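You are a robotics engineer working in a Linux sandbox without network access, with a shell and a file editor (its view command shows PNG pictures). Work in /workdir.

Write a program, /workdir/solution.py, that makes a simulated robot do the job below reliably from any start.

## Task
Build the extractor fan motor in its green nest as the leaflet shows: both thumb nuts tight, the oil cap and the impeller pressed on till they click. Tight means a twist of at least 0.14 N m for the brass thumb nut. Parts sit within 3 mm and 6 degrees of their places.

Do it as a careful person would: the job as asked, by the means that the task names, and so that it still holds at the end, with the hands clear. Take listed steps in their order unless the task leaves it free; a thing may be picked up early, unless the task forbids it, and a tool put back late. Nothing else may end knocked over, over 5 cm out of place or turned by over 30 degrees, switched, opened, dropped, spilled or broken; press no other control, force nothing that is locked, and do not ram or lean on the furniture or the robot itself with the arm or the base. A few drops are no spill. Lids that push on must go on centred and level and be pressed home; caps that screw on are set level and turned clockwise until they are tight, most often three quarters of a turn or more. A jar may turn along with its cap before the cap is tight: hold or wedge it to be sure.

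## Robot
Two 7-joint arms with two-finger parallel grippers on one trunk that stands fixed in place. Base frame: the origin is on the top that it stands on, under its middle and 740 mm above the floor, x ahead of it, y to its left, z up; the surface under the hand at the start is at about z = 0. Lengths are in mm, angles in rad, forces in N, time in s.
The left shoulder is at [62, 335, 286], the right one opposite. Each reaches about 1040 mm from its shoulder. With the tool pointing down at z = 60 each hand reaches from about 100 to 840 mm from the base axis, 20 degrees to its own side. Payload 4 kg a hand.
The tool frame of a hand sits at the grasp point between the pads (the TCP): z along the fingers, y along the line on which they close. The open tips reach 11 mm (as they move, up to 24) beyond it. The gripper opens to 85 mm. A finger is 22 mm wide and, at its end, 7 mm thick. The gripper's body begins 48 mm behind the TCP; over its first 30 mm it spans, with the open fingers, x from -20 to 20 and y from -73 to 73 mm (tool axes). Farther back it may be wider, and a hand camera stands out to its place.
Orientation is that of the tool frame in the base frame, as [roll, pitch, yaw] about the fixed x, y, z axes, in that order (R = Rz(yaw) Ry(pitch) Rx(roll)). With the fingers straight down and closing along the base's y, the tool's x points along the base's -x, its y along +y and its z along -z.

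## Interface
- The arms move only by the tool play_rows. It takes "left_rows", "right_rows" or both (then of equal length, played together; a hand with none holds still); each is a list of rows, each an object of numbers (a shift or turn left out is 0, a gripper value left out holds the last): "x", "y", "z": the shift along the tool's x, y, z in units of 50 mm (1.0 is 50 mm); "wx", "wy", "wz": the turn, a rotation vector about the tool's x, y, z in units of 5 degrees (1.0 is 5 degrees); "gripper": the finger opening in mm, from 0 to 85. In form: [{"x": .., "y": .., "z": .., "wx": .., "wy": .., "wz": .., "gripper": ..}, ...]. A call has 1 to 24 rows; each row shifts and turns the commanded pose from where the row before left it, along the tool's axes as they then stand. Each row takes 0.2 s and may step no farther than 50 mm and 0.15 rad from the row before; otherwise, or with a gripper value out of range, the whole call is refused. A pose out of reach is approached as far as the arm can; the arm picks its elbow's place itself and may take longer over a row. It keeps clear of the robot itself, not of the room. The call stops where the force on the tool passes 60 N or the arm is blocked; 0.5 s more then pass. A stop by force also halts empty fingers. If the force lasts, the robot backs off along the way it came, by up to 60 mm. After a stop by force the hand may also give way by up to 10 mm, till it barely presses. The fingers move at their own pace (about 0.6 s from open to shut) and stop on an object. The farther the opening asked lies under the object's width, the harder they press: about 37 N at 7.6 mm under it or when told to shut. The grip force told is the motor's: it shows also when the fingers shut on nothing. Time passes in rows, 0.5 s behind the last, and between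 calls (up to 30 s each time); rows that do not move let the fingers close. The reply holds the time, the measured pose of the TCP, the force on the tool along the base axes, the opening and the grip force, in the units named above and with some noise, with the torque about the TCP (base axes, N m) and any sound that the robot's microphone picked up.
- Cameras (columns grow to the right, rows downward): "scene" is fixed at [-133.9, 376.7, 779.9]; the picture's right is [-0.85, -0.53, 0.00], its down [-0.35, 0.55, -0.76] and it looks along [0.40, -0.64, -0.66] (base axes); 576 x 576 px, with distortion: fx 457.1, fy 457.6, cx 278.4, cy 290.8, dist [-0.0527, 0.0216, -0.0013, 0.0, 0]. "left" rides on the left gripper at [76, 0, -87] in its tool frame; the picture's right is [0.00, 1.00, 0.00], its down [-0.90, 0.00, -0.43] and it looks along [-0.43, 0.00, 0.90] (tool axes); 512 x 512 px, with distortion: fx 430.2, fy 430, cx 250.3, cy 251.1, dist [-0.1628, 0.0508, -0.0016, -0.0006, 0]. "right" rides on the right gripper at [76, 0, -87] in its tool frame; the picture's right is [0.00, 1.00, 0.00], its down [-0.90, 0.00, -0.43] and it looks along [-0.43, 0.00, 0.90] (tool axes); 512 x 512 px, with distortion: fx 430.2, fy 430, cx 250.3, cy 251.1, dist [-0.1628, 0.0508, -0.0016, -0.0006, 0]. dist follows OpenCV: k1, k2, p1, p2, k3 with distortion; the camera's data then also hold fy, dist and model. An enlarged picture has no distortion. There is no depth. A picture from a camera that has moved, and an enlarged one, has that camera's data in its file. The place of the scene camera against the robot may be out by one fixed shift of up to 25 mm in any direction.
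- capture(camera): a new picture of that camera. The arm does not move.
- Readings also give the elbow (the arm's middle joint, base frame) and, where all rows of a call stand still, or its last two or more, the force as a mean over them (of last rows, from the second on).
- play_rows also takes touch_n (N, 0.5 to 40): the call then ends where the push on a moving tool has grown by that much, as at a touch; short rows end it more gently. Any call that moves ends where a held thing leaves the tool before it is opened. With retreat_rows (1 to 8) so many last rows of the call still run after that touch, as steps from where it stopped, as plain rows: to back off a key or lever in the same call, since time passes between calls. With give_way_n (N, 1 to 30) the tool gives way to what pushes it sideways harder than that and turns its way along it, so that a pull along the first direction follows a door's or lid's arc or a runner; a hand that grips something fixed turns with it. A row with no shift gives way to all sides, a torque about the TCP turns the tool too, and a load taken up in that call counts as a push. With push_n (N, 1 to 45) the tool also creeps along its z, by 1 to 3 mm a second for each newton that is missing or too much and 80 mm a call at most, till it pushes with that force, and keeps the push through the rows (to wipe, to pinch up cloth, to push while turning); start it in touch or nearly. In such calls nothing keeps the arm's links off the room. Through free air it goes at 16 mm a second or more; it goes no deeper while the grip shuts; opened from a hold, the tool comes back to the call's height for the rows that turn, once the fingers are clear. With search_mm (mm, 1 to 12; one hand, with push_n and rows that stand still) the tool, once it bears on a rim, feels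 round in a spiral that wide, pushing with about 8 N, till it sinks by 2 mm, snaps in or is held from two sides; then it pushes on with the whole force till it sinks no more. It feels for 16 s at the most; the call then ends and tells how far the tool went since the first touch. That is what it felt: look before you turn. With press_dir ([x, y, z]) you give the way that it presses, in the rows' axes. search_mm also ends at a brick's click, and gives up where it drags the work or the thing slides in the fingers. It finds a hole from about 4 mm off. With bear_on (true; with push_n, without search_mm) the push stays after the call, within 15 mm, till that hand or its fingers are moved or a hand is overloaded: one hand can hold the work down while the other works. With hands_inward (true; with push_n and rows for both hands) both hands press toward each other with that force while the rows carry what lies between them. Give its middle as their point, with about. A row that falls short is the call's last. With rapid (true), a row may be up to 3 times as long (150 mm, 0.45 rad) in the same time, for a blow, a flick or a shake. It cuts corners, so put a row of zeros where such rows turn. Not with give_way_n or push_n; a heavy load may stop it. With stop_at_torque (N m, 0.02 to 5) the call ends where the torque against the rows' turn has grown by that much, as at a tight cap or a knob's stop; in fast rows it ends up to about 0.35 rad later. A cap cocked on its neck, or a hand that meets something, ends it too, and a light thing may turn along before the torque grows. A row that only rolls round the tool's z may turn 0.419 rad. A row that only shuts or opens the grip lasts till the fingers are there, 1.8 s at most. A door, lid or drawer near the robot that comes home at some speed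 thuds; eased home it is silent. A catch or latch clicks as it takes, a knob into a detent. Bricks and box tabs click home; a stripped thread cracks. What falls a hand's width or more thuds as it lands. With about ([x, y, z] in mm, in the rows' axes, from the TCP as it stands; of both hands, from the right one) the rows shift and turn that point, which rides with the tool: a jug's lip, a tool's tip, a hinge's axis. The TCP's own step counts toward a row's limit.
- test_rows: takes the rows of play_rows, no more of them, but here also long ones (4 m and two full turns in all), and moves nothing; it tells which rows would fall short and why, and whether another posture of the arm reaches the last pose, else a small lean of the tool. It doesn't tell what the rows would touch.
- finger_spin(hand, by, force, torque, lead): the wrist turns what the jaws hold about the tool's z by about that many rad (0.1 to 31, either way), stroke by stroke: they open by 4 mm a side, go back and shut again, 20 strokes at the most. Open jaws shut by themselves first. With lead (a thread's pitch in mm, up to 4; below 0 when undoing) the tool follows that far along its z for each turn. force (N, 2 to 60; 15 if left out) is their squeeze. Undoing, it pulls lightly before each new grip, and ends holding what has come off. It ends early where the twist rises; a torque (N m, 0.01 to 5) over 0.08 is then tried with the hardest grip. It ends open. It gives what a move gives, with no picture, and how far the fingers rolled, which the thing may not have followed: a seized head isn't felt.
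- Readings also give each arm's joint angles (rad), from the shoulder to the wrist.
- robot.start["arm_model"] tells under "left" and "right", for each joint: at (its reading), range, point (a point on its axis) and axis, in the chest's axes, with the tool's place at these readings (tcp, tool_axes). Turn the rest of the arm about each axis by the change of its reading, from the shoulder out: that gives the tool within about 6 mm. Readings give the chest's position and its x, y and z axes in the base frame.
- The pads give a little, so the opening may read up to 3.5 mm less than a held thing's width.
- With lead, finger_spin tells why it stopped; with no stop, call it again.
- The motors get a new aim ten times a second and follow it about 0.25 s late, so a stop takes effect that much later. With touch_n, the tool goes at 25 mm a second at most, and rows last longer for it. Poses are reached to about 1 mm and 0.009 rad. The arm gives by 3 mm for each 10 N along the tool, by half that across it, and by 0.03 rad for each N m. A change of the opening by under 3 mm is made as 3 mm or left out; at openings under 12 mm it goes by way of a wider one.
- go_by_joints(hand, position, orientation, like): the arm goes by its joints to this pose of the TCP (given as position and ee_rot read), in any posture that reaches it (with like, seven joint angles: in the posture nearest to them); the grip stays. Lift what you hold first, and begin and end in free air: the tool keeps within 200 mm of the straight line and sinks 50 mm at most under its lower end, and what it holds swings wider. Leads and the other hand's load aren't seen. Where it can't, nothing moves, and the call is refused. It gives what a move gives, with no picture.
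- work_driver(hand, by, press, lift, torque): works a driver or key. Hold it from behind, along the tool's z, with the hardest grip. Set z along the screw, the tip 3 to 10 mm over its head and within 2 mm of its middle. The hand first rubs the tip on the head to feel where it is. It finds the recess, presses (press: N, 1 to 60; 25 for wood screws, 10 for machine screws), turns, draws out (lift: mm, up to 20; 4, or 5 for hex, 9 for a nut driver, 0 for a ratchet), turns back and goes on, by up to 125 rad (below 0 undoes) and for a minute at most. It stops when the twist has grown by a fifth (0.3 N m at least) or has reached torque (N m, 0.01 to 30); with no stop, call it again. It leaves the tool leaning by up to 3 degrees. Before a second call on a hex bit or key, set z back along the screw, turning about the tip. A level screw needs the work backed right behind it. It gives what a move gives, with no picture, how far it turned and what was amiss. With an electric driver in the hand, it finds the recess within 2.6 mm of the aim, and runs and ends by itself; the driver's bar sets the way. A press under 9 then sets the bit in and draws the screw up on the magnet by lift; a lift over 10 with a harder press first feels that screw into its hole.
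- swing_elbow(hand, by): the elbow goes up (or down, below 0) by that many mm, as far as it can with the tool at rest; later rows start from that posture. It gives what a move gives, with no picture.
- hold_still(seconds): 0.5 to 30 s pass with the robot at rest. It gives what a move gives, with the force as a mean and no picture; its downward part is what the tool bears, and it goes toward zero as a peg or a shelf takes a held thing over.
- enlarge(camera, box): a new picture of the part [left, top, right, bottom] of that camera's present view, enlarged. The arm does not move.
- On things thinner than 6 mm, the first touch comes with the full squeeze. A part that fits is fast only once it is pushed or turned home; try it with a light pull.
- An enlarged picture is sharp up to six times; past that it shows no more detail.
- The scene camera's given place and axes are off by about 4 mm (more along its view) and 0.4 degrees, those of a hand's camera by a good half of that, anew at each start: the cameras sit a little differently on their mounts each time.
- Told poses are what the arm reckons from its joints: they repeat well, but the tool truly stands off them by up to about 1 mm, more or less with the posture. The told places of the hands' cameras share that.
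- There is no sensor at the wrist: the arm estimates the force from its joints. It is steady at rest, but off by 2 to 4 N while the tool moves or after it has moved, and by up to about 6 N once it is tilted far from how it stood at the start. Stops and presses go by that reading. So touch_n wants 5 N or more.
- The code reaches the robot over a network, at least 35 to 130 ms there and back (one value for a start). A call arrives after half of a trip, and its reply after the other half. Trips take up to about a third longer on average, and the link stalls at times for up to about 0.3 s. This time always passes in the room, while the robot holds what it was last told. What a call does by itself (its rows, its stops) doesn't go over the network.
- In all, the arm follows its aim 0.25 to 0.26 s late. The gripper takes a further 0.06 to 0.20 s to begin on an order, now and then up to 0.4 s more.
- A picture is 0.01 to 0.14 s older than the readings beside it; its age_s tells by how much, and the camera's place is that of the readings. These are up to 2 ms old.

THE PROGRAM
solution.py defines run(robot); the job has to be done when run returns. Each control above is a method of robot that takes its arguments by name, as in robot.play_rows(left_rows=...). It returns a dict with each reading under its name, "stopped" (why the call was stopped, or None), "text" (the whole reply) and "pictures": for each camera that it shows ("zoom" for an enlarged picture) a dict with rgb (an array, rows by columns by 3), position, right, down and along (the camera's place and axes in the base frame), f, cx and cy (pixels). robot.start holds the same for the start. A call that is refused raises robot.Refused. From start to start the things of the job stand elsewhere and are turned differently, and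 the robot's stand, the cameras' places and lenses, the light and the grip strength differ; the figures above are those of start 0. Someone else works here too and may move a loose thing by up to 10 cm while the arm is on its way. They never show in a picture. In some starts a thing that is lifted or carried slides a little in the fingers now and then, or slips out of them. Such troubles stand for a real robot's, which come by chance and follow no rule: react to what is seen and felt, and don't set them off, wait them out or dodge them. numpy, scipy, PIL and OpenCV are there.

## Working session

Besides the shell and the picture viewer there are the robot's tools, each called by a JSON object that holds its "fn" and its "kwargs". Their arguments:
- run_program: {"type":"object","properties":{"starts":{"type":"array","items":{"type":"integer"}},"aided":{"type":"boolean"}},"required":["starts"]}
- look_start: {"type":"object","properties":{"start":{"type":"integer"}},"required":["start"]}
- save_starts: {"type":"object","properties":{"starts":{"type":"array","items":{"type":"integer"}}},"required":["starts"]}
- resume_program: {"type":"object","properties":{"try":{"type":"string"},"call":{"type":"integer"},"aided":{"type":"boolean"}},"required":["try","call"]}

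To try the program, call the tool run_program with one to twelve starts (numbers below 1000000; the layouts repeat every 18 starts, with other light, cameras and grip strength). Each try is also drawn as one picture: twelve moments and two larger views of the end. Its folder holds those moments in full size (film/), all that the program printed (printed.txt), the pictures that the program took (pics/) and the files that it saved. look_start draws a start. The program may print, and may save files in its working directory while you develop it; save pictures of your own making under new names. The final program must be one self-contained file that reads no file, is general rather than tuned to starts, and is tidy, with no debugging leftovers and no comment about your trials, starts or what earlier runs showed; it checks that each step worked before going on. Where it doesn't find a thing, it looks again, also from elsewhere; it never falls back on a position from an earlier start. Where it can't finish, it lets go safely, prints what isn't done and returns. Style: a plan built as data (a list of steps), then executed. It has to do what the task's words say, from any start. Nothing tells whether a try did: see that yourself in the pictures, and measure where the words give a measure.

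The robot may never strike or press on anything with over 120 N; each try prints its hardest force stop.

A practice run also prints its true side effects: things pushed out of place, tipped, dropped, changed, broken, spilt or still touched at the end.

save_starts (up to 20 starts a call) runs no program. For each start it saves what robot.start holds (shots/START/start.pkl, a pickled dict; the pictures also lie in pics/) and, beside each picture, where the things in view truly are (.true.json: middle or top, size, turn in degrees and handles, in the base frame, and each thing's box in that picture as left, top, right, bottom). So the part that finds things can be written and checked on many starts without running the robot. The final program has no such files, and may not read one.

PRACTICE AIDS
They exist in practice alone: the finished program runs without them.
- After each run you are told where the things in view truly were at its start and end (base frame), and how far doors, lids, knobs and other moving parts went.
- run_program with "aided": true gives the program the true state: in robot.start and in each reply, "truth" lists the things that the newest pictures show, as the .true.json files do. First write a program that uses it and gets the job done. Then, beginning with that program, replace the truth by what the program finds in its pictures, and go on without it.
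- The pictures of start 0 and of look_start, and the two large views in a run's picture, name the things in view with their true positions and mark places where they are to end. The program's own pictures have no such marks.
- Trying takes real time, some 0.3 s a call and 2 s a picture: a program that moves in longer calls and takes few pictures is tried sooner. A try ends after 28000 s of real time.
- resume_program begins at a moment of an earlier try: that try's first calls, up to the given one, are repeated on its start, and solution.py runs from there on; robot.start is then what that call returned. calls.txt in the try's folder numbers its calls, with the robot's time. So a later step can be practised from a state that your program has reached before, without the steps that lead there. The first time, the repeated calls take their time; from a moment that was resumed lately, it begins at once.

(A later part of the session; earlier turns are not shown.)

```bash
cd /workdir && cat src/00_head.py src/10_geometry.py src/20_parts.py
```

```text
"""Builds the extractor fan motor in its green nest, step by step as the leaflet shows."""
import itertools
import math
from contextlib import suppress
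from dataclasses import dataclass
from functools import cached_property, lru_cache

import cv2
import numpy as np
from scipy.spatial.transform import Rotation


# ---------------------------------------------------------------- geometry

UP = np.array([0.0, 0.0, 1.0])


def unit(v):
    v = np.asarray(v, float)
    return v / np.maximum(np.linalg.norm(v, axis=-1, keepdims=True), 1e-9)


def wrap(angle, period=2 * math.pi):
    return (angle + period / 2) % period - period / 2


def turn(vector):
    return Rotation.from_rotvec(vector).as_matrix()


def turn_of(matrix):
    return Rotation.from_matrix(matrix).as_rotvec()


def about_y(angle):
    c, s = math.cos(angle), math.sin(angle)
    return np.array([[c, 0, s], [0, 1, 0], [-s, 0, c]])


def about_z(angle):
    c, s = math.cos(angle), math.sin(angle)
    return np.array([[c, -s, 0], [s, c, 0], [0, 0, 1]])


def swing(a, b):
    """The shortest turn that takes direction a to direction b."""
    axis = np.cross(a, b)
    if np.linalg.norm(axis) < 1e-6 and np.dot(a, b) < 0:
        axis = np.cross(a, [1.0, 0.3, 0.1])
    return turn(unit(axis) * math.acos(np.clip(np.dot(a, b), -1, 1)))


class Pose:
    """A place p (mm) and axes R."""

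    def __init__(self, p=(0, 0, 0), R=None):
        self.p = np.array(p, float)
        self.R = np.eye(3) if R is None else R

    def __matmul__(self, other):
        return Pose(self.R @ other.p + self.p, self.R @ other.R)

    def __call__(self, points):
        return np.asarray(points, float) @ self.R.T + self.p

    def inverse(self):
        back = np.linalg.inv(self.R)
        return Pose(-back @ self.p, back)

    def shifted(self, by):
        return Pose(self.p + by, self.R)

    def raised(self, by):
        return self.shifted(UP * by)

    @property
    def yaw(self):
        level = swing(self.R[:, 2], UP) @ self.R
        return math.atan2(level[1, 0], level[0, 0])

    @property
    def tilt(self):
        return math.acos(np.clip(self.R[2, 2], -1, 1))


def standing(x, y, z=0.0, yaw=0.0):
    return Pose((x, y, z), about_z(yaw))


# ---------------------------------------------------------------- solids

def line_samples(a, b, pitch):
    a, b = np.array(a, float), np.array(b, float)
    n = max(1, round(np.linalg.norm(b - a) / pitch))
    share = (np.arange(n) + 0.5)[:, None] / n
    return np.hstack([a + share * (b - a), np.tile(unit(b - a), (n, 1))])


class Region:
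    """A flat figure with a quick test for points well inside it."""

    def __init__(self, outline):
        self.outline = np.array(outline, float)
        self.grain = max(0.04, np.ptp(self.outline, axis=0).max() / 1500)
        self.origin = self.outline.min(0) - 3 * self.grain

    @cached_property
    def mask(self):
        corners = (self.outline - self.origin) / self.grain
        mask = np.zeros(corners.max(0).astype(int)[::-1] + 5, np.uint8)
        cv2.fillPoly(mask, [np.round(corners * 16).astype(np.int32)], 1, shift=4)
        return cv2.erode(mask, np.ones((5, 5), np.uint8)) > 0

    def holds(self, a, b):
        i = np.clip((a - self.origin[0]) / self.grain + 0.5, 0, self.mask.shape[1] - 1)
        j = np.clip((b - self.origin[1]) / self.grain + 0.5, 0, self.mask.shape[0] - 1)
        return self.mask[j.astype(int), i.astype(int)]


class Lathe:
    """A turned solid, given by its (radius, height) profile; plain lists corners that show no edge."""

    def __init__(self, profile, x=0.0, y=0.0, plain=()):
        self.profile, self.centre, self.plain = np.array(profile, float), np.array([x, y, 0.0]), plain
        r, z = self.profile.T
        self.low = self.centre + [-r.max(), -r.max(), z.min()]
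        self.high = self.centre + [r.max(), r.max(), z.max()]
        self.region = Region(np.where(self.profile[:, :1] == 0, self.profile - [1, 0], self.profile))

    def holds(self, points):
        d = points - self.centre
        return self.region.holds(np.hypot(d[:, 0], d[:, 1]), d[:, 2])

    def edges(self, pitch):
        found = []
        for k, (r, z) in enumerate(self.profile):
            if r > 0 and k not in self.plain:
                a = np.linspace(0, 2 * math.pi, max(8, round(2 * math.pi * r / pitch)), endpoint=False)
                c, s = np.cos(a), np.sin(a)
                found.append(np.column_stack([r * c, r * s, z + 0 * a, -s, c, 0 * a]) + [*self.centre, 0, 0, 0])
        return found

    def outlines(self, eye, pitch):
        """The lines along which the round walls turn away from the eye."""
        found = []
        d = eye - self.centre
        for (r, z0), (r1, z1) in zip(self.profile, self.profile[1:]):
            if r > 0 and r == r1 and z1 > z0 and math.hypot(d[0], d[1]) > 1.2 * r:
                for side in (-1, 1):
                    a = math.atan2(d[1], d[0]) + side * math.acos(r / math.hypot(d[0], d[1]))
                    foot = self.centre + [r * math.cos(a), r * math.sin(a), 0]
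                    found.append(line_samples(foot + UP * z0, foot + UP * z1, pitch))
        return found


class Prism:
    """A flat outline drawn up from z0 to z1."""

    def __init__(self, outline, z0, z1, uprights=True):
        self.region, self.uprights = Region(outline), uprights
        self.low = np.append(self.region.outline.min(0), z0)
        self.high = np.append(self.region.outline.max(0), z1)

    def holds(self, points):
        between = (points[:, 2] > self.low[2] + 0.08) & (points[:, 2] < self.high[2] - 0.08)
        return between & self.region.holds(points[:, 0], points[:, 1])

    def edges(self, pitch):
        found, corners = [], self.region.outline
        for a, b in zip(corners, np.roll(corners, -1, 0)):
            found += [line_samples([*a, z], [*b, z], pitch) for z in (self.low[2], self.high[2])]
            if self.uprights:
                found.append(line_samples([*a, self.low[2]], [*a, self.high[2]], pitch))
        return found

    def outlines(self, eye, pitch):
        return []


def box(x0, x1, y0, y1, z0, z1, uprights=True):
    return Prism([(x0, y0), (x1, y0), (x1, y1), (x0, y1)], z0, z1, uprights)


def mirrored(half):
    """A whole outline from its half at x > 0."""
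    return list(half) + [(-x, y) for x, y in half[::-1]]


class Shape:
    """Solids less hollows. It knows which of its edges an eye can see.

    lines are further edges; cores are solids that hide things but show no edges; screens hide other things only.
    """

    def __init__(self, solids, hollows=(), lines=(), cores=(), screens=(), pitch=1.0):
        self.solids, self.hollows, self.lines, self.pitch = list(solids), list(hollows), lines, pitch
        self.bulk = self.solids + list(cores)
        ends = np.reshape(lines, (-1, 3))
        self.low = np.vstack([s.low for s in self.bulk] + [ends]).min(0)
        self.high = np.vstack([s.high for s in self.bulk] + [ends]).max(0)
        self.middle = (self.low + self.high) / 2
        self.cover = Shape(self.bulk + list(screens)) if screens else self

    def holds(self, points):
        inside = np.zeros(len(points), bool)
        for solid in self.bulk:
            inside |= solid.holds(points)
        for hollow in self.hollows:
            inside &= ~hollow.holds(points)
        return inside

    @cached_property
    def edges(self):
        found = [e for s in self.solids + self.hollows for e in s.edges(self.pitch)]
        return np.vstack(found + [line_samples(a, b, self.pitch) for a, b in self.lines])

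    @cached_property
    def lumps(self):
        """Point sets whose convex hulls make up the shape, roughly."""
        lumps = [np.vstack(solid.edges(3.0))[:, :3] for solid in self.bulk]
        return lumps + ([np.reshape(self.lines, (-1, 3))] if self.lines else [])

    @cached_property
    def cloud(self):
        """Points on the edges and through the inside, for keeping clear of the shape."""
        inner = [np.stack(np.meshgrid(*(np.linspace(a + 0.2, b - 0.2, 1 + math.ceil((b - a) / 6))
                                        for a, b in zip(s.low, s.high))), -1).reshape(-1, 3) for s in self.bulk]
        grid = np.vstack(inner)
        points = np.vstack([grid[self.holds(grid)], self.samples(np.array([1e3, 0, 0]))[:, :3]])
        return points[np.unique(np.round(points / 1.8), axis=0, return_index=True)[1]]

    def samples(self, eye):
        """Rows of (point, direction) on the edges and outlines, hidden ones too."""
        return np.vstack([self.edges] + [e for s in self.solids for e in s.outlines(eye, self.pitch)])

    def hides(self, points, eye):
        rays = eye - points
        length = np.linalg.norm(rays, axis=1)
        rays = rays / length[:, None] + 1e-9
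        hidden = np.zeros(len(points), bool)
        for solid in self.bulk:
            a, b = (solid.low - points) / rays, (solid.high - points) / rays
            enter = np.maximum(np.minimum(a, b).max(1), 0.3)
            leave = np.minimum(np.maximum(a, b).min(1), length)
            hit = np.flatnonzero((leave > enter) & ~hidden)
            if len(hit):
                steps = np.linspace(0.01, 0.98, 14) ** 1.5
                t = enter[hit, None] + steps * (leave - enter)[hit, None]
                probes = (points[hit, None] + t[..., None] * rays[hit, None]).reshape(-1, 3)
                inside = solid.holds(probes)
                for hollow in self.hollows:
                    inside &= ~hollow.holds(probes)
                hidden[hit] = inside.reshape(len(hit), -1).any(1)
        return hidden
# ---------------------------------------------------------------- the parts
# Each part's origin lies at its foot, on its axis. The nest's x runs along the studs, its y toward the posts.

STUD_X, STUD_TOP, SHAFT_TOP = 32.0, 71.0, 95.0


def nest_shape():
    solids = [box(-67.3, 67.3, -34.4, 59.4, 0.8, 7.6, uprights=False)]
    pocket = [(22.3, -15.1), (46.1, -15.1), (46.1, 15.1), (22.3, 15.1),
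              (22.3, 9.7), (40.6, 9.7), (40.6, -9.7), (22.3, -9.7)]
    bolt = [(4.45 * math.sin(k * math.pi / 3), 4.45 * math.cos(k * math.pi / 3)) for k in range(6)]
    for side in (-1, 1):
        solids.append(Lathe([(0, 9), (5, 9), (5, 33.7), (4.2, 34.5), (0, 34.5)], side * 33, 36))
        solids.append(Prism([(side * x, y) for x, y in pocket], 9, 16.5))
        solids += [Prism(np.add(bolt, (side * 58, y)), 9, 11.7) for y in (-25, 50)]
    return Shape(solids, pitch=1.8)


def bracket_shape():
    solids = [Lathe([(6.3, 3), (8.8, 3), (8.8, 11.5), (7.3, 11.5), (6.3, 10.5)])]
    for side in (-1, 1):
        solids += [box(side * 8.5, side * 39.6, -8.95, 8.95, 0, 8.8),
                   Lathe([(0, 8.8), (6.95, 8.8), (6.95, 24.7), (6.2, 25.5), (0, 25.5)], side * STUD_X),
                   Lathe([(0, 25.5), (2.4, 25.5), (2.4, 69.7), (1.55, STUD_TOP), (0, STUD_TOP)], side * STUD_X)]
    return Shape(solids, cores=[box(-9, 9, -8.95, 8.95, 0, 3)], pitch=1.2)


def core_shape():
    half = [(36.9, -20), (39, -17.9), (39, 42.9), (36.9, 45), (21, 45),
            (21, 39.9), (26.9, 39.9), (26.9, 30), (21, 30), (21, 20)]
    holes = [Lathe([(0, -0.4), (r, -0.4), (r, 0), (r, 16), (r, 16.4), (0, 16.4)], x, plain=(1, 4))
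             for r, x in ((14.45, 0), (2.75, STUD_X), (2.75, -STUD_X))]
    return Shape([Prism(mirrored(half), 0, 16)], holes, pitch=1.5)


def coil_shape():
    solids = []
    for side in (-1, 1):
        solids += [box(side * 18.2, side * 19.9, -12.8, 12.8, 0, 33.8),
                   box(side * 19.9, side * 26.3, -4.3, 4.3, 10.4, 23.2),
                   box(side * 18.8, side * 19.3, 12.8, 24, 14.4, 19.4)]
    return Shape(solids, cores=[box(-17, 17, -12, 12, 6, 28), box(-17, 17, -8, 8, 2, 32)], pitch=1.2)


def rotor_shape():
    return Shape([Lathe([(0, 0), (2, 0), (3, 1), (3, 17), (0, 17)], plain=(1, 3)),
                  Lathe([(0, 17), (11.5, 17), (13, 18.6), (13, 20), (13.8, 20), (13.8, 36), (13, 36),
                         (13, 37.4), (11.5, 39), (0, 39)], plain=(3, 6)),
                  Lathe([(0, 39), (3, 39), (3, 93.9), (2, SHAFT_TOP), (0, SHAFT_TOP)])])


def bridge_shape():
    solids = [Lathe([(6.3, 14), (11.8, 14), (11.8, 27), (7.3, 27), (6.3, 26)])]
    for side in (-1, 1):
        solids += [Lathe([(2.9, 0), (7.85, 0), (7.85, 19), (2.9, 19)], side * STUD_X),
                   box(side * 9, side * 28, -6.4, 6.4, 12, 18, uprights=False)]
    return Shape(solids)


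def impeller_shape():
    blade = np.array([(7.3, -3.4, 1.6), (22.1, -10.4, 1.6), (32.1, -14, 1.8), (40.6, -9, 4), (42, 0, 6.4),
                      (40.7, 10, 9), (32.7, 14.6, 10.8), (24.3, 12.4, 11.6), (7.2, 3.9, 10.9)])
    blades = [blade @ about_z(k * 2 * math.pi / 5).T for k in range(5)]
    hub = Lathe([(0, 0), (9, 0), (9, 12.3), (9, 22.2), (7.5, 23.7), (0, 23.7)], plain=(1,))
    return Shape([hub], lines=[pair for b in blades for pair in zip(b, b[1:])],
                 screens=[Prism(b[:, :2], 2, 11) for b in blades])


def ring_shape(*profile):
    return Shape([Lathe(profile)], pitch=0.7)


@dataclass(eq=False)
class Grip:
    """Pads close on a width round point, along across (None: any way square to the axis); tips go bite beyond it."""
    point: tuple
    width: float
    bite: float
    across: tuple = None
    soft: bool = False

    @property
    def shut(self):
        """The opening to ask for: a firm grip, or a light one on a soft thing."""
        return max(0.0, self.width - (3 if self.soft else 8))


@dataclass
class Tint:
    """Ranges of a colour against the table's: hue in degrees (0 is red, 90 yellow), the others as logarithms."""
    hue: tuple
    strength: tuple
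    brightness: tuple

    def matches(self, red, green, blue):
        colour = math.degrees(math.atan2(green - blue, red - green)), math.hypot(green - blue, red - green), green
        return all(low <= value <= high for value, (low, high) in zip(colour, (self.hue, self.strength, self.brightness)))


@dataclass(eq=False)
class Kind:
    """folds counts the like positions round the axis (0: round); falls are the tilts at which it can also lie;
    brass marks points whose colour tells the front from the back."""
    name: str
    shape: Shape
    folds: int
    tint: Tint
    grips: tuple = ()
    falls: tuple = ()
    count: int = 1
    brass: list = None

    def resting(self, fall):
        axes = turn([fall, 0, 0])
        middle = axes @ self.shape.middle
        return Pose((-middle[0], -middle[1], -(self.shape.edges[:, :3] @ axes[2]).min()) if fall else (0, 0, 0), axes)


GREY = Tint((-180, 180), (0, 0.13), (-0.8, 0.6))
SIDE, OVER = math.pi / 2, math.pi
X, Y = (1, 0, 0), (0, 1, 0)

NEST = Kind('nest', nest_shape(), 1, Tint((135, 180), (0.12, 0.7), (-1, 0)))
BLOCK = Kind('rotor block', Shape([box(-25, 25, -25, 25, 0, 20)], pitch=1.5), 4, Tint((35, 62), (0.2, 0.6), (-0.7, 0.1)))
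BRACKET = Kind('studded bracket', bracket_shape(), 2, GREY,
               (Grip((0, 0, 6), 17.9, 4, Y), Grip((STUD_X, 0, 19), 13.9, 6), Grip((-STUD_X, 0, 19), 13.9, 6)), (SIDE,))
CORE = Kind('stator core', core_shape(), 1, GREY, (Grip((0, 0, 9), 40, 6, Y), Grip((0, 10, 9), 78, 6, X)))
COIL = Kind('field coil', coil_shape(), 1, Tint((-160, -85), (0.16, 1.1), (-1.3, 0.2)),
            (Grip((0, 0, 29), 39.8, 4.8, X),), (SIDE,), brass=[(x, y, 18) for x in (-19, 19) for y in (19, 21, 23)])
ROTOR = Kind('rotor', rotor_shape(), 0, GREY, (Grip((0, 0, 62), 6, 10),), (SIDE,))
BRIDGE = Kind('bridge bracket', bridge_shape(), 2, GREY,
              (Grip((0, 0, 21.5), 23.6, 5.5), Grip((0, 0, 11), 79.7, 5, X)), (SIDE, OVER))
IMPELLER = Kind('impeller', impeller_shape(), 5, GREY, (Grip((0, 0, 18), 18, 4.5),), (OVER,))
BUSH = Kind('bronze bush', ring_shape((3.25, 0), (5.1, 0), (6.05, 1), (6.05, 8.8), (8.95, 8.8), (8.95, 16.4),
                                      (8.65, 16.7), (4.45, 16.7), (3.25, 15.5)),
            0, Tint((35, 64), (0.25, 1), (-0.9, 0.5)), (Grip((0, 0, 13), 17.9, 3.2),), (SIDE, 1.22, OVER), 2)
SPACER = Kind('shaft spacer', ring_shape((3.3, 0), (5.7, 0), (6, 0.3), (6, 9.7), (5.7, 10), (4.15, 10), (3.3, 9.2)),
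              0, Tint((-20, 22), (0.25, 1.5), (-1.8, -0.2)), (Grip((0, 0, 6), 12, 4),), (SIDE,))
FELT = Kind('felt ring', ring_shape((3.4, 0), (8.5, 0), (8.8, 0.3), (8.8, 7.5), (8.5, 7.8), (4.25, 7.8), (3.4, 7)),
            0, Tint((40, 125), (0.03, 0.2), (-0.15, 0.5)), (Grip((0, 0, 4.5), 17.6, 2.8, soft=True),), (SIDE,))
NUT = Kind('thumb nut', ring_shape((2.6, 0), (6, 0), (6, 8), (10, 8), (10, 19.3), (9.4, 19.9), (3.1, 19.9), (2.6, 19.4)),
           0, Tint((64, 98), (0.22, 1.1), (-0.7, 0.7)), (Grip((0, 0, 15), 20, 4.5),), (SIDE, 1.1, OVER), 2)
CAP = Kind('oil cap', ring_shape((9.3, 0), (12.4, 0), (12.4, 18.45), (12.1, 18.75), (3.9, 18.75), (3.6, 18.45),
                                 (3.6, 16.4), (9.3, 16.4)),
           0, Tint((-180, 180), (0, 0.13), (-1.8, -0.4)), (Grip((0, 0, 12.5), 24.8, 5.5),), (SIDE, OVER))
SHAFT_END = Kind('shaft end', Shape([Lathe([(0, 80), (3, 80), (3, 93.9), (2, SHAFT_TOP), (0, SHAFT_TOP)], plain=(1,))], pitch=0.3), 0, GREY)
KINDS = (NEST, BLOCK, CORE, IMPELLER, COIL, BRACKET, BRIDGE, ROTOR, CAP, NUT, BUSH, FELT, SPACER)


# ---------------------------------------------------------------- the gripper, in tool axes
# Blocks are (x0, x1, y0, y1, z0, z1).

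BODY = [(-20, 20, -45, 45, -78, -48), (-53, 100, -40, 40, -120, -76), (-48, 86, -48, 48, -175, -120),
        (-50, 50, -60, 60, -360, -175)]


def tip_reach(opening):
    """How far the finger tips stand out beyond the TCP."""
    return 24.3 - 57.15 + math.sqrt(57.15 ** 2 - (opening / 2 - 5.9) ** 2)


def finger_blocks(narrow, wide):
    """The room that the pads, their backs, the knuckles and the links take between two openings."""
    a, b, far, near = narrow / 2, wide / 2, tip_reach(narrow), tip_reach(wide)
    one = [(-11, 11, a, b + 7, near - 37.5, far), (-8, 8, a + 6, b + 13.5, near - 45, far - 6.5),
           (-17.5, 17.5, a, b + 18, near - 56, far - 39), (-13.5, 13.5, a + 14, b + 33, near - 62, far - 43),
           (-20, 20, min(a, 8), max(b + 33, 62), -80, far - 56)]
    return one + [(x0, x1, -y1, -y0, z0, z1) for x0, x1, y0, y1, z0, z1 in one]


@lru_cache(maxsize=32)
def fingers_shape(opening):
    grown = np.array(finger_blocks(opening, opening)) + 0.5 * np.array([-1, 1, -1, 1, -1, 1])
    return Shape([box(*block) for block in grown])


def pads_shape(opening):
    """The edges of the two pads that the hand's own camera sees."""
    tip, lines = tip_reach(opening), []
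    for side in (-1, 1):
        face, seam, back = (side * (opening / 2 + d) for d in (0.2, 1.75, 6.87))
        root = tip - 37.55
        lines += [((11, back, root + 1), (11, back, tip - 5)), ((11, seam, root + 1), (11, seam, tip - 5)),
                  ((11, seam, root), (11, back, root)), ((10, seam, root), (7, seam, root)),
                  ((-11, face, tip - 5), (-11, face, root + 4)), ((-7, face, tip), (7, face, tip))]
    return Shape([], lines=lines, pitch=0.6)
```

```bash
cd /workdir && cat src/30_vision.py src/35_finding.py
```

```text
# ---------------------------------------------------------------- seeing

class View:
    """One picture with its camera. covers lists the (shape, pose) pairs that stand in the way."""

    def __init__(self, picture, mount=Pose(), covers=()):
        u, _, v = np.linalg.svd(np.column_stack([picture[k] for k in ('right', 'down', 'along')]))
        self.camera = Pose(picture['position'], u @ v) @ mount
        self.f, self.centre = picture['f'], np.array([picture['cx'], picture['cy']])
        self.rgb, self.covers = picture['rgb'], list(covers)
        self.size = np.array(self.rgb.shape[1::-1])

    @cached_property
    def light(self):
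        return cv2.GaussianBlur(np.log(self.rgb.astype(np.float32) + 20), (0, 0), 0.8)

    @cached_property
    def sharp(self):
        """Where the picture has sharp edges, which shadows have not."""
        detail = self.light - cv2.GaussianBlur(self.light, (0, 0), 2.5)
        return cv2.dilate((np.linalg.norm(edge_field(detail), axis=2) > 0.36).astype(np.uint8), disc(2))

    @cached_property
    def bare(self):
        """Where the picture may show the bare table."""
        off = self.light - np.median(self.light[::4, ::4][self.sharp[::4, ::4] == 0], axis=0)
        return (self.sharp == 0) & (np.ptp(off, axis=2) < 0.13) & (off[..., 1] > -0.7)

    def project(self, points):
        local = (points - self.camera.p) @ self.camera.R
        return self.centre + self.f * local[..., :2] / np.maximum(local[..., 2:], 1)

    def shows(self, points, border=4):
        pixels = self.project(points)
        return ((pixels > border) & (pixels < self.size - 1 - border)).all(-1)

    def ground(self, pixel, z=0.0):
        """Where the ray through a pixel meets the height z."""
        ray = self.camera.R @ np.append((np.asarray(pixel) - self.centre) / self.f, 1)
        return self.camera.p + ray * (z - self.camera.p[2]) / min(ray[2], -1e-3)

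    def pixel_size(self, point):
        return (point - self.camera.p) @ self.camera.R[:, 2] / self.f

    def visible(self, bodies, covers=()):
        """The edge points of some (shape, pose) pairs that the picture should show, and their directions."""
        points, directions = [], []
        for shape, pose in bodies:
            samples = shape.samples(pose.inverse()(self.camera.p))
            points.append(pose(samples[:, :3]))
            directions.append(samples[:, 3:] @ pose.R.T)
        points, directions = np.vstack(points), np.vstack(directions)
        keep = np.flatnonzero(self.shows(points))
        for shape, pose in [*bodies, *((shape.cover, pose) for shape, pose in [*covers, *self.covers])]:
            local = pose.inverse()
            inside = local(points[keep])
            keep = keep[~shape.hides(inside, local(self.camera.p)) & ~shape.holds(inside)]
        return points[keep], directions[keep]

    def silhouette(self, shape, pose):
        """A mask of the picture's part that the shape's solids take up."""
        mask = np.zeros(self.rgb.shape[:2], np.uint8)
        for points in shape.lumps:
            cv2.fillConvexPoly(mask, cv2.convexHull(np.round(self.project(pose(points))).astype(np.int32)), 1)
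        return mask

    def colour(self, shape, pose):
        """A thing's colour against the bare table around it; None if it does not stand on bare table."""
        inside, size = self.silhouette(shape, pose), self.pixel_size(pose.p)
        left, top, width, height = cv2.boundingRect(inside)
        rim = int(25 / size)
        near = np.s_[max(0, top - rim):top + height + rim, max(0, left - rim):left + width + rim]
        inside, light = inside[near], self.light[near]
        away = cv2.distanceTransform(1 - inside, cv2.DIST_L2, 3) * size
        own, ring = cv2.erode(inside, disc(1)) > 0, (away > 5) & (away < 25)
        around = ring & self.bare[near]
        if own.sum() < 10 or around.sum() <= 0.25 * ring.sum():
            return None
        return np.median(light[own], axis=0) - np.median(light[around], axis=0)

    def normals(self, points, directions):
        pixels = self.project(points)
        along = unit(self.project(points + 0.1 * directions) - pixels)
        return pixels, np.column_stack([-along[:, 1], along[:, 0]])

    def nearest_edges(self, points, directions, reach):
        """For each model point: how far across (px) the picture's edge lies, how sure that is, and the normal."""
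        pixels, normals = self.normals(points, directions)
        along = normals[:, ::-1] * [1, -1]
        steps = np.arange(-int(2.5 * reach + 3), int(2.5 * reach + 3) + 1.0)
        strips = []
        for k in (-2, 0, 2):
            grid = (pixels[:, None] + steps[:, None] * normals[:, None] + k * along[:, None]).astype(np.float32)
            strips.append(cv2.remap(self.light, grid, None, cv2.INTER_LINEAR, borderMode=cv2.BORDER_REPLICATE))
        profile = sum(strips) / 3
        slope = np.linalg.norm(profile[:, 2:] - profile[:, :-2], axis=2)
        lengthwise = np.linalg.norm(strips[2] - strips[0], axis=2)[:, 2:-2] / 2
        before, here, after = slope[:, :-2], slope[:, 1:-1], slope[:, 2:]
        peak = (here > before) & (here >= after)
        where = steps[2:-2] + peak * 0.5 * (before - after) / np.where(peak, before - 2 * here + after, 1)
        strength = here ** 2 / (here ** 2 + 0.06 ** 2 + (3 * lengthwise) ** 2)
        weight = peak * strength * np.exp(-where ** 2 / (2 * reach ** 2))
        total = weight.sum(1)
        return (weight * where).sum(1) / (total + 1e-9), weight.max(1), normals

    def lock(self, points, directions, span):
        """The shift in the picture (px, up to span mm) that best lays the model's edges on the picture's."""
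        size = self.pixel_size(points.mean(0))
        shrink = max(1.0, 0.3 / size)
        light = cv2.resize(self.light, None, fx=1 / shrink, fy=1 / shrink, interpolation=cv2.INTER_AREA)
        field = cv2.GaussianBlur(edge_field(light), (0, 0), 0.8)
        pixels, normals = self.normals(points, directions)
        pixels = (pixels + 0.5) / shrink - 0.5
        r = int(span / size / shrink) + 1
        field = cv2.copyMakeBorder(field, r, r + 2, r, r + 2, cv2.BORDER_CONSTANT)
        pattern = np.zeros((light.shape[0] + 2, light.shape[1] + 2, 2), np.float32)
        i, j = np.round(pixels).astype(int).T
        np.add.at(pattern, (j, i), doubled(normals))
        scores = cv2.matchTemplate(field, pattern, cv2.TM_CCORR)
        return (np.array(cv2.minMaxLoc(scores)[3]) - r) * shrink


def disc(radius):
    return cv2.getStructuringElement(cv2.MORPH_ELLIPSE, (2 * radius + 1, 2 * radius + 1))


def doubled(normals):
    """Directions as vectors of twice their angle, so that opposite ones are alike."""
    x, y = normals[..., 0], normals[..., 1]
    return np.stack([x * x - y * y, 2 * x * y], -1)


def edge_field(light):
    """Per pixel: the doubled direction of the edge there, of length 0 (none) to 1 (clear)."""
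    dx, dy = (cv2.Sobel(light, cv2.CV_32F, *order, scale=0.25) for order in ((1, 0), (0, 1)))
    xx, yy, xy = (dx * dx).sum(2), (dy * dy).sum(2), (dx * dy).sum(2)
    return np.dstack([xx - yy, 2 * xy]) / (xx + yy + 0.07 ** 2)[..., None]


@dataclass
class Fit:
    pose: Pose
    score: float


def best(fits):
    return max(fits, key=lambda found: found.score)


def fit(bodies, pose, views, slack, tilt, spin, covers=(), span=0.0, pivot=None):
    """Lays a model on the edges in the views, starting from pose and kept near it.

    bodies is a shape, or (shape, pose) pairs that move as one. slack (mm along the base axes),
    tilt and spin (rad) tell how far off the start may be; span (mm) first searches that far sideways.
    The score is the share of the model's edges that the pictures show.
    """
    bodies = [(bodies, Pose())] if isinstance(bodies, Shape) else bodies
    pivot = bodies[0][0].middle if pivot is None else np.array(pivot, float)
    stiffness = np.diag(1 / np.array([*np.broadcast_to(slack, 3), tilt, tilt, spin], float) ** 2)
    start = pose

    def edges():
        found = [(v, *v.visible([(s, pose @ p) for s, p in bodies], covers)) for v in views]
        local = pose.inverse()
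        return [(v, local(points), directions @ pose.R) for v, points, directions in found if len(points) > 15]

    def step(rows):
        moved = np.append(pose(pivot) - start(pivot), turn_of(pose.R @ start.R.T))
        matrix, pull = stiffness.copy(), -stiffness @ moved
        for view, points, normals, offsets, weights in rows:
            local = (points - view.camera.p) @ view.camera.R
            across = np.column_stack([normals, -(normals * local[:, :2]).sum(1) / local[:, 2]])
            across = across @ view.camera.R.T * view.f / local[:, 2:]
            jacobian = np.hstack([across, np.cross(points - pose(pivot), across)])
            matrix += jacobian.T @ (jacobian * weights[:, None])
            pull += jacobian.T @ (weights * offsets)
        change = np.linalg.solve(matrix, pull)
        R = turn(change[3:]) @ pose.R
        return Pose(pose(pivot) + change[:3] - R @ pivot, R)

    seen = edges()
    if not seen:
        return Fit(pose, 0.0)
    if span:
        marks = [(v, points.mean(0), v.lock(pose(points), directions @ pose.R.T, span)) for v, points, directions in seen]
        for _ in range(3):
            pose = step([(view, np.tile(pose(mark), (2, 1)), np.eye(2),
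                          shift + view.project(start(mark)) - view.project(pose(mark)), np.ones(2))
                         for view, mark, shift in marks])
    for reaches in ((4, 4, 3, 3, 2), (2, 1.5, 1.5, 1, 1, 1)):
        seen = edges()
        for reach in reaches:
            rows = []
            for view, points, directions in seen:
                wide = max(1.0, reach * min(1.0, 0.25 / view.pixel_size(pose(pivot))))
                offsets, sure, normals = view.nearest_edges(pose(points), directions @ pose.R.T, wide)
                weights = sure / (sure + 0.3) * min(1, 250 / len(points)) / (0.5 + wide ** 2)
                rows.append((view, pose(points), normals, offsets, weights))
            pose = step(rows)
    sure = [view.nearest_edges(pose(points), directions @ pose.R.T, 1.3)[1] for view, points, directions in seen]
    return Fit(pose, float(np.concatenate(sure).mean()) if sure else 0.0)


# ---------------------------------------------------------------- finding things on the table

@dataclass(eq=False)
class Thing:
    kind: Kind
    pose: Pose

    @property
    def body(self):
        return self.kind.shape, self.pose

    @property
    def middle(self):
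        return self.pose(self.kind.shape.middle)

    @property
    def cloud(self):
        return self.pose(self.kind.shape.cloud)

    def overlaps(self, other):
        """Whether the two would have to run through each other."""
        if np.linalg.norm(self.middle - other.middle) > 140:
            return False
        mine, theirs = self.cloud, other.cloud
        if other.kind is NEST:
            return other.kind.shape.holds(other.pose.inverse()(mine[mine[:, 2] > 10])).sum() > 0.05 * len(mine)
        outline = cv2.convexHull(theirs[:, :2].astype(np.float32))
        return cv2.pointPolygonTest(outline, tuple(self.middle[:2]), True) > (-8 if other.kind is self.kind else 0)

    def views_of(self, views, share=0.6):
        """The views, three at most, that show the most of it."""
        shown = [(view.shows(self.cloud[::5]).mean(), view) for view in views]
        return [view for part, view in sorted(shown, key=lambda pair: -pair[0])[:3] if part >= share]

    def has_its_colour(self, views):
        colours = [colour for view in views if (colour := view.colour(*self.body)) is not None]
        return bool(colours) and self.kind.tint.matches(*np.median(colours, axis=0))

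    def right_way_round(self, views):
        """Its pose, or the pose half a turn on, whichever has the brass where the views show it."""
        def brassiness(pose):
            total = 0.0
            for view in views:
                pixels = view.project(pose(self.kind.brass)).astype(np.float32)[None]
                near = disc(math.ceil(1.2 / view.pixel_size(pose.p)))
                yellow = cv2.dilate(view.light[..., 0] - view.light[..., 2], near)
                total += cv2.remap(yellow, pixels, None, cv2.INTER_LINEAR, borderMode=cv2.BORDER_REPLICATE).sum()
            return total

        if self.kind.brass is None or self.pose.tilt > 0.3:
            return self.pose
        return max(self.pose, self.pose @ standing(0, 0, 0, math.pi), key=brassiness)


@lru_cache(maxsize=None)
def template(kind, fall):
    """Some of the level edges that show from above when the thing rests in that way: points and headings."""
    rest, shape, found = kind.resting(fall), kind.shape, []
    for k in range(3):
        eye = rest.inverse()(about_z(0.4 + k * 2.1) @ [150, 0, 420])
        samples = shape.samples(eye)
        samples = samples[~shape.hides(samples[:, :3], eye) & ~shape.holds(samples[:, :3])]
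        found.append(np.hstack([rest(samples[:, :3]), samples[:, 3:] @ rest.R.T]))
    found = np.vstack(found)
    found = found[np.abs(found[:, 5]) < 0.6]
    found = found[np.random.default_rng(0).permutation(len(found))[:90]]
    return found[:, :3], np.arctan2(found[:, 4], found[:, 3])


class Chart:
    """The edges of some views from above, laid over each other on level planes. Rows run along x."""
    CELL, FINE, LEVEL, RIM = 1.5, 0.75, 4.0, 56

    def __init__(self, views):
        self.views = views
        corners = [np.array([view.ground(pixel * view.size)[:2] for pixel in np.ndindex(2, 2)]) for view in views]
        self.origin = np.vstack(corners).min(0) - self.RIM * self.CELL
        self.cells = (np.ptp(np.vstack(corners), axis=0) / self.CELL).astype(int) + 2 * self.RIM
        self.plans = [self.plan(view, outline) for view, outline in zip(views, corners)]
        self.layers = {}

    def plan(self, view, outline):
        """A view's edges as if its camera looked straight down, and the ground point of their first cell."""
        low = outline.min(0)
        x, y = np.meshgrid(*(np.arange(a, b, self.FINE) for a, b in zip(low, outline.max(0))), indexing='ij')
        pixels = view.project(np.dstack([x, y, 0 * x])).astype(np.float32)
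        light = cv2.remap(view.light, pixels, None, cv2.INTER_LINEAR, borderMode=cv2.BORDER_REPLICATE)
        shown = ((pixels > 2) & (pixels < view.size - 3)).all(-1)
        field = np.dstack([edge_field(light), np.ones(x.shape, np.float32)]) * shown[..., None]
        return cv2.GaussianBlur(field, (0, 0), 1.2), low

    def layer(self, level):
        if level not in self.layers:
            total = np.zeros((*self.cells, 3), np.float32)
            for view, (field, low) in zip(self.views, self.plans):
                eye = view.camera.p
                scale = eye[2] / (eye[2] - level * self.LEVEL)
                shift = (eye[:2] + (self.origin - eye[:2]) * scale - low) / self.FINE
                step = scale * self.CELL / self.FINE
                total += cv2.warpAffine(field, np.array([[step, 0, shift[1]], [0, step, shift[0]]]), self.cells[::-1],
                                        flags=cv2.INTER_LINEAR | cv2.WARP_INVERSE_MAP)
            self.layers[level] = [total[..., k] / np.maximum(total[..., 2], 1) for k in (0, 1)]
        return self.layers[level]

    def proposals(self, kind, fall, number=50):
        """The poses at which the thing's level edges lie best on the chart's."""
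        points, headings = template(kind, fall)
        folds = kind.folds if fall in (0, OVER) else 1
        turns = math.ceil(2 * math.pi * np.linalg.norm(points[:, :2], axis=1).mean() / 3.5 / folds) if folds else 1
        yaws = np.arange(turns) * 2 * math.pi / max(folds, 1) / turns
        h, w = self.cells - 2 * self.RIM
        top, top_yaw = np.zeros((h, w), np.float32), np.zeros((h, w), np.float32)
        for yaw in yaws:
            total = np.zeros((h, w), np.float32)
            cells = np.round((points @ about_z(yaw).T) / [self.CELL, self.CELL, self.LEVEL]).astype(int)
            for (i, j, level), heading in zip(cells + [self.RIM, self.RIM, 0], 2 * (headings + yaw)):
                for field, share in zip(self.layer(level), (math.cos(heading), -math.sin(heading))):
                    cv2.scaleAdd(field[i:i + h, j:j + w], share, total, total)
            top_yaw[total > top] = yaw
            top = np.maximum(top, total)
        peaks = np.argwhere((top == cv2.dilate(top, np.ones((9, 9), np.uint8))) & (top > 0.03 * len(points)))
        peaks = peaks[np.argsort(-top[tuple(peaks.T)])[:number]]
        return [standing(*(self.origin + (peak + self.RIM) * self.CELL), 0, top_yaw[tuple(peak)]) @ kind.resting(fall)
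                for peak in peaks]


class Bench:
    """What is known of the table: the nest, the loose things, the parts built in and the open ground."""
    CELL, ORIGIN, CELLS = 4.0, np.array([-200.0, -1000.0]), (280, 440)
    SURE = 0.4

    def __init__(self, posts):
        self.nest, self.loose, self.built, self.posts = None, [], [], posts
        self.used = np.zeros((0, 2))
        self.open = np.zeros(self.CELLS, bool)
        self.ground = np.dstack([*(np.indices(self.CELLS) * self.CELL + self.ORIGIN[:, None, None]), np.zeros(self.CELLS)])
        self.heaps = np.zeros((0, 3))

    @property
    def fixed(self):
        return [self.nest] * bool(self.nest) + self.built

    @property
    def things(self):
        return self.fixed + self.loose

    def tallest_near(self, point):
        """The height of the tallest loose thing that may stand there by now."""
        return max([20] + [thing.cloud[:, 2].max() for thing in self.loose if np.linalg.norm((point - thing.middle)[:2]) < 150])

    def missing(self, kind):
        return kind.count - sum(thing.kind is kind for thing in self.things)

    def check(self, thing, views):
        """How well the views show the thing near its pose, and the better pose."""
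        views = thing.views_of(views)
        if not views or not thing.has_its_colour(views):
            return Fit(thing.pose, 0.0)
        covers = [other.body for other in self.things if other is not thing and np.linalg.norm(other.middle - thing.middle) < 100]
        upright = thing.pose.tilt < 0.03
        return fit(thing.kind.shape, thing.right_way_round(views), views,
                   (3, 3, 0.5 if upright else 2), 0.002 if upright else 0.1, 0.1, covers)

    def update(self, views):
        """Forgets the things that the views no longer show, and looks in them for those not known."""
        self.loose = [thing for thing in self.loose
                      if not thing.views_of(views, 1.0) or self.check(thing, views).score > 0.8 * self.SURE]
        chart = Chart(views)
        for kind in KINDS:
            self.find(chart, kind, [0], self.SURE + 0.12)
        for kind in KINDS:
            self.find(chart, kind, [0, *kind.falls], self.SURE)
        self.map_ground(views)

    def find(self, chart, kind, falls, least):
        """Takes in the best matches for the things of this kind that are still missing."""
        def room_for(thing):
            clear = all(np.linalg.norm(thing.middle[:2] - (x, y)) > radius for x, y, radius in self.posts)
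            return clear and thing.middle[0] > -20 and not any(thing.overlaps(other) for other in self.things)

        found = []
        for fall in falls if self.missing(kind) else ():
            hopefuls = (Thing(kind, pose) for pose in chart.proposals(kind, fall))
            fits = (self.check(thing, chart.views) for thing in hopefuls if room_for(thing))
            tried = itertools.islice((seen for seen in fits if seen.score > 0), 3 + 2 * kind.count)
            found += [seen for seen in tried if seen.score > least + 0.08 * bool(fall)]
        for seen in sorted(found, key=lambda seen: -seen.score):
            thing = Thing(kind, seen.pose)
            if self.missing(kind) and room_for(thing):
                if kind is NEST:
                    self.nest = thing
                else:
                    self.loose.append(thing)
                self.used = np.vstack([self.used, thing.middle[:2]])

    def map_ground(self, views):
        """Ground is open where some view shows it plain. The rest is taken for steep heaps."""
        covered, plain = np.zeros(self.CELLS, bool), np.zeros(self.CELLS, bool)
        for view in views:
            busy = view.sharp.copy()
            for thing in self.things:
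                if view.shows(thing.middle, -150):
                    busy[cv2.dilate(view.silhouette(*thing.body), disc(13)) > 0] = 0
            busy = cv2.morphologyEx(busy, cv2.MORPH_CLOSE, disc(24))
            shown = view.shows(self.ground)
            i, j = view.project(self.ground[shown]).astype(int).T
            covered |= shown
            plain[shown] |= busy[j, i] == 0
        self.open[covered] = plain[covered]
        unknown = cv2.morphologyEx((~self.open).astype(np.uint8), cv2.MORPH_OPEN, np.ones((3, 3), np.uint8))
        _, patches, sizes, _ = cv2.connectedComponentsWithStats(1 - unknown)
        unknown[sizes[patches, cv2.CC_STAT_AREA] < 1500] = 1
        depth = cv2.distanceTransform(unknown, cv2.DIST_L2, 5) * self.CELL
        tops = (self.ground + np.clip(1.6 * depth, 22, 290)[..., None] * UP)[::2, ::2]
        self.heaps = tops[(depth[::2, ::2] > 0) & (depth[::2, ::2] < 220)]

    def obstacles(self, near, reach=330.0, without=None):
        """Points on whatever stands within reach of a place."""
        ring = np.array([(math.cos(a), math.sin(a), z) for a in np.arange(0, 6.28, 0.15) for z in range(10, 400, 15)])
        points = np.vstack([self.heaps] + [ring * (radius, radius, 1) + (x, y, 0) for x, y, radius in self.posts]
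                           + [thing.cloud for thing in self.things if thing is not without])
        return points[np.linalg.norm(points[:, :2] - near[:2], axis=1) < reach]

    def free_spots(self, near, without):
        """Places with bare table around them, in the area where the parts lie; the roomy and near ones first."""
        taken = np.zeros(self.CELLS, np.uint8)
        cells = np.round((self.obstacles(near, 1e4, without)[:, :2] - self.ORIGIN) / self.CELL).astype(int)
        taken[tuple(np.clip(cells, 0, np.subtract(self.CELLS, 1)).T)] = 1
        room = cv2.distanceTransform(1 - taken, cv2.DIST_L2, 5) * self.CELL
        area = cv2.convexHull(np.round((self.used - self.ORIGIN) / self.CELL).astype(np.int32)[:, ::-1])
        room *= cv2.fillConvexPoly(np.zeros(self.CELLS, np.uint8), area, 1) * self.open
        merit = (np.minimum(room, 75) - 0.06 * np.linalg.norm(self.ground - near, axis=2))[::5, ::5]
        spots = np.argwhere(room[::5, ::5] > 25)
        return [self.ground[5 * i, 5 * j] for i, j in spots[np.argsort(-merit[tuple(spots.T)])]]
```

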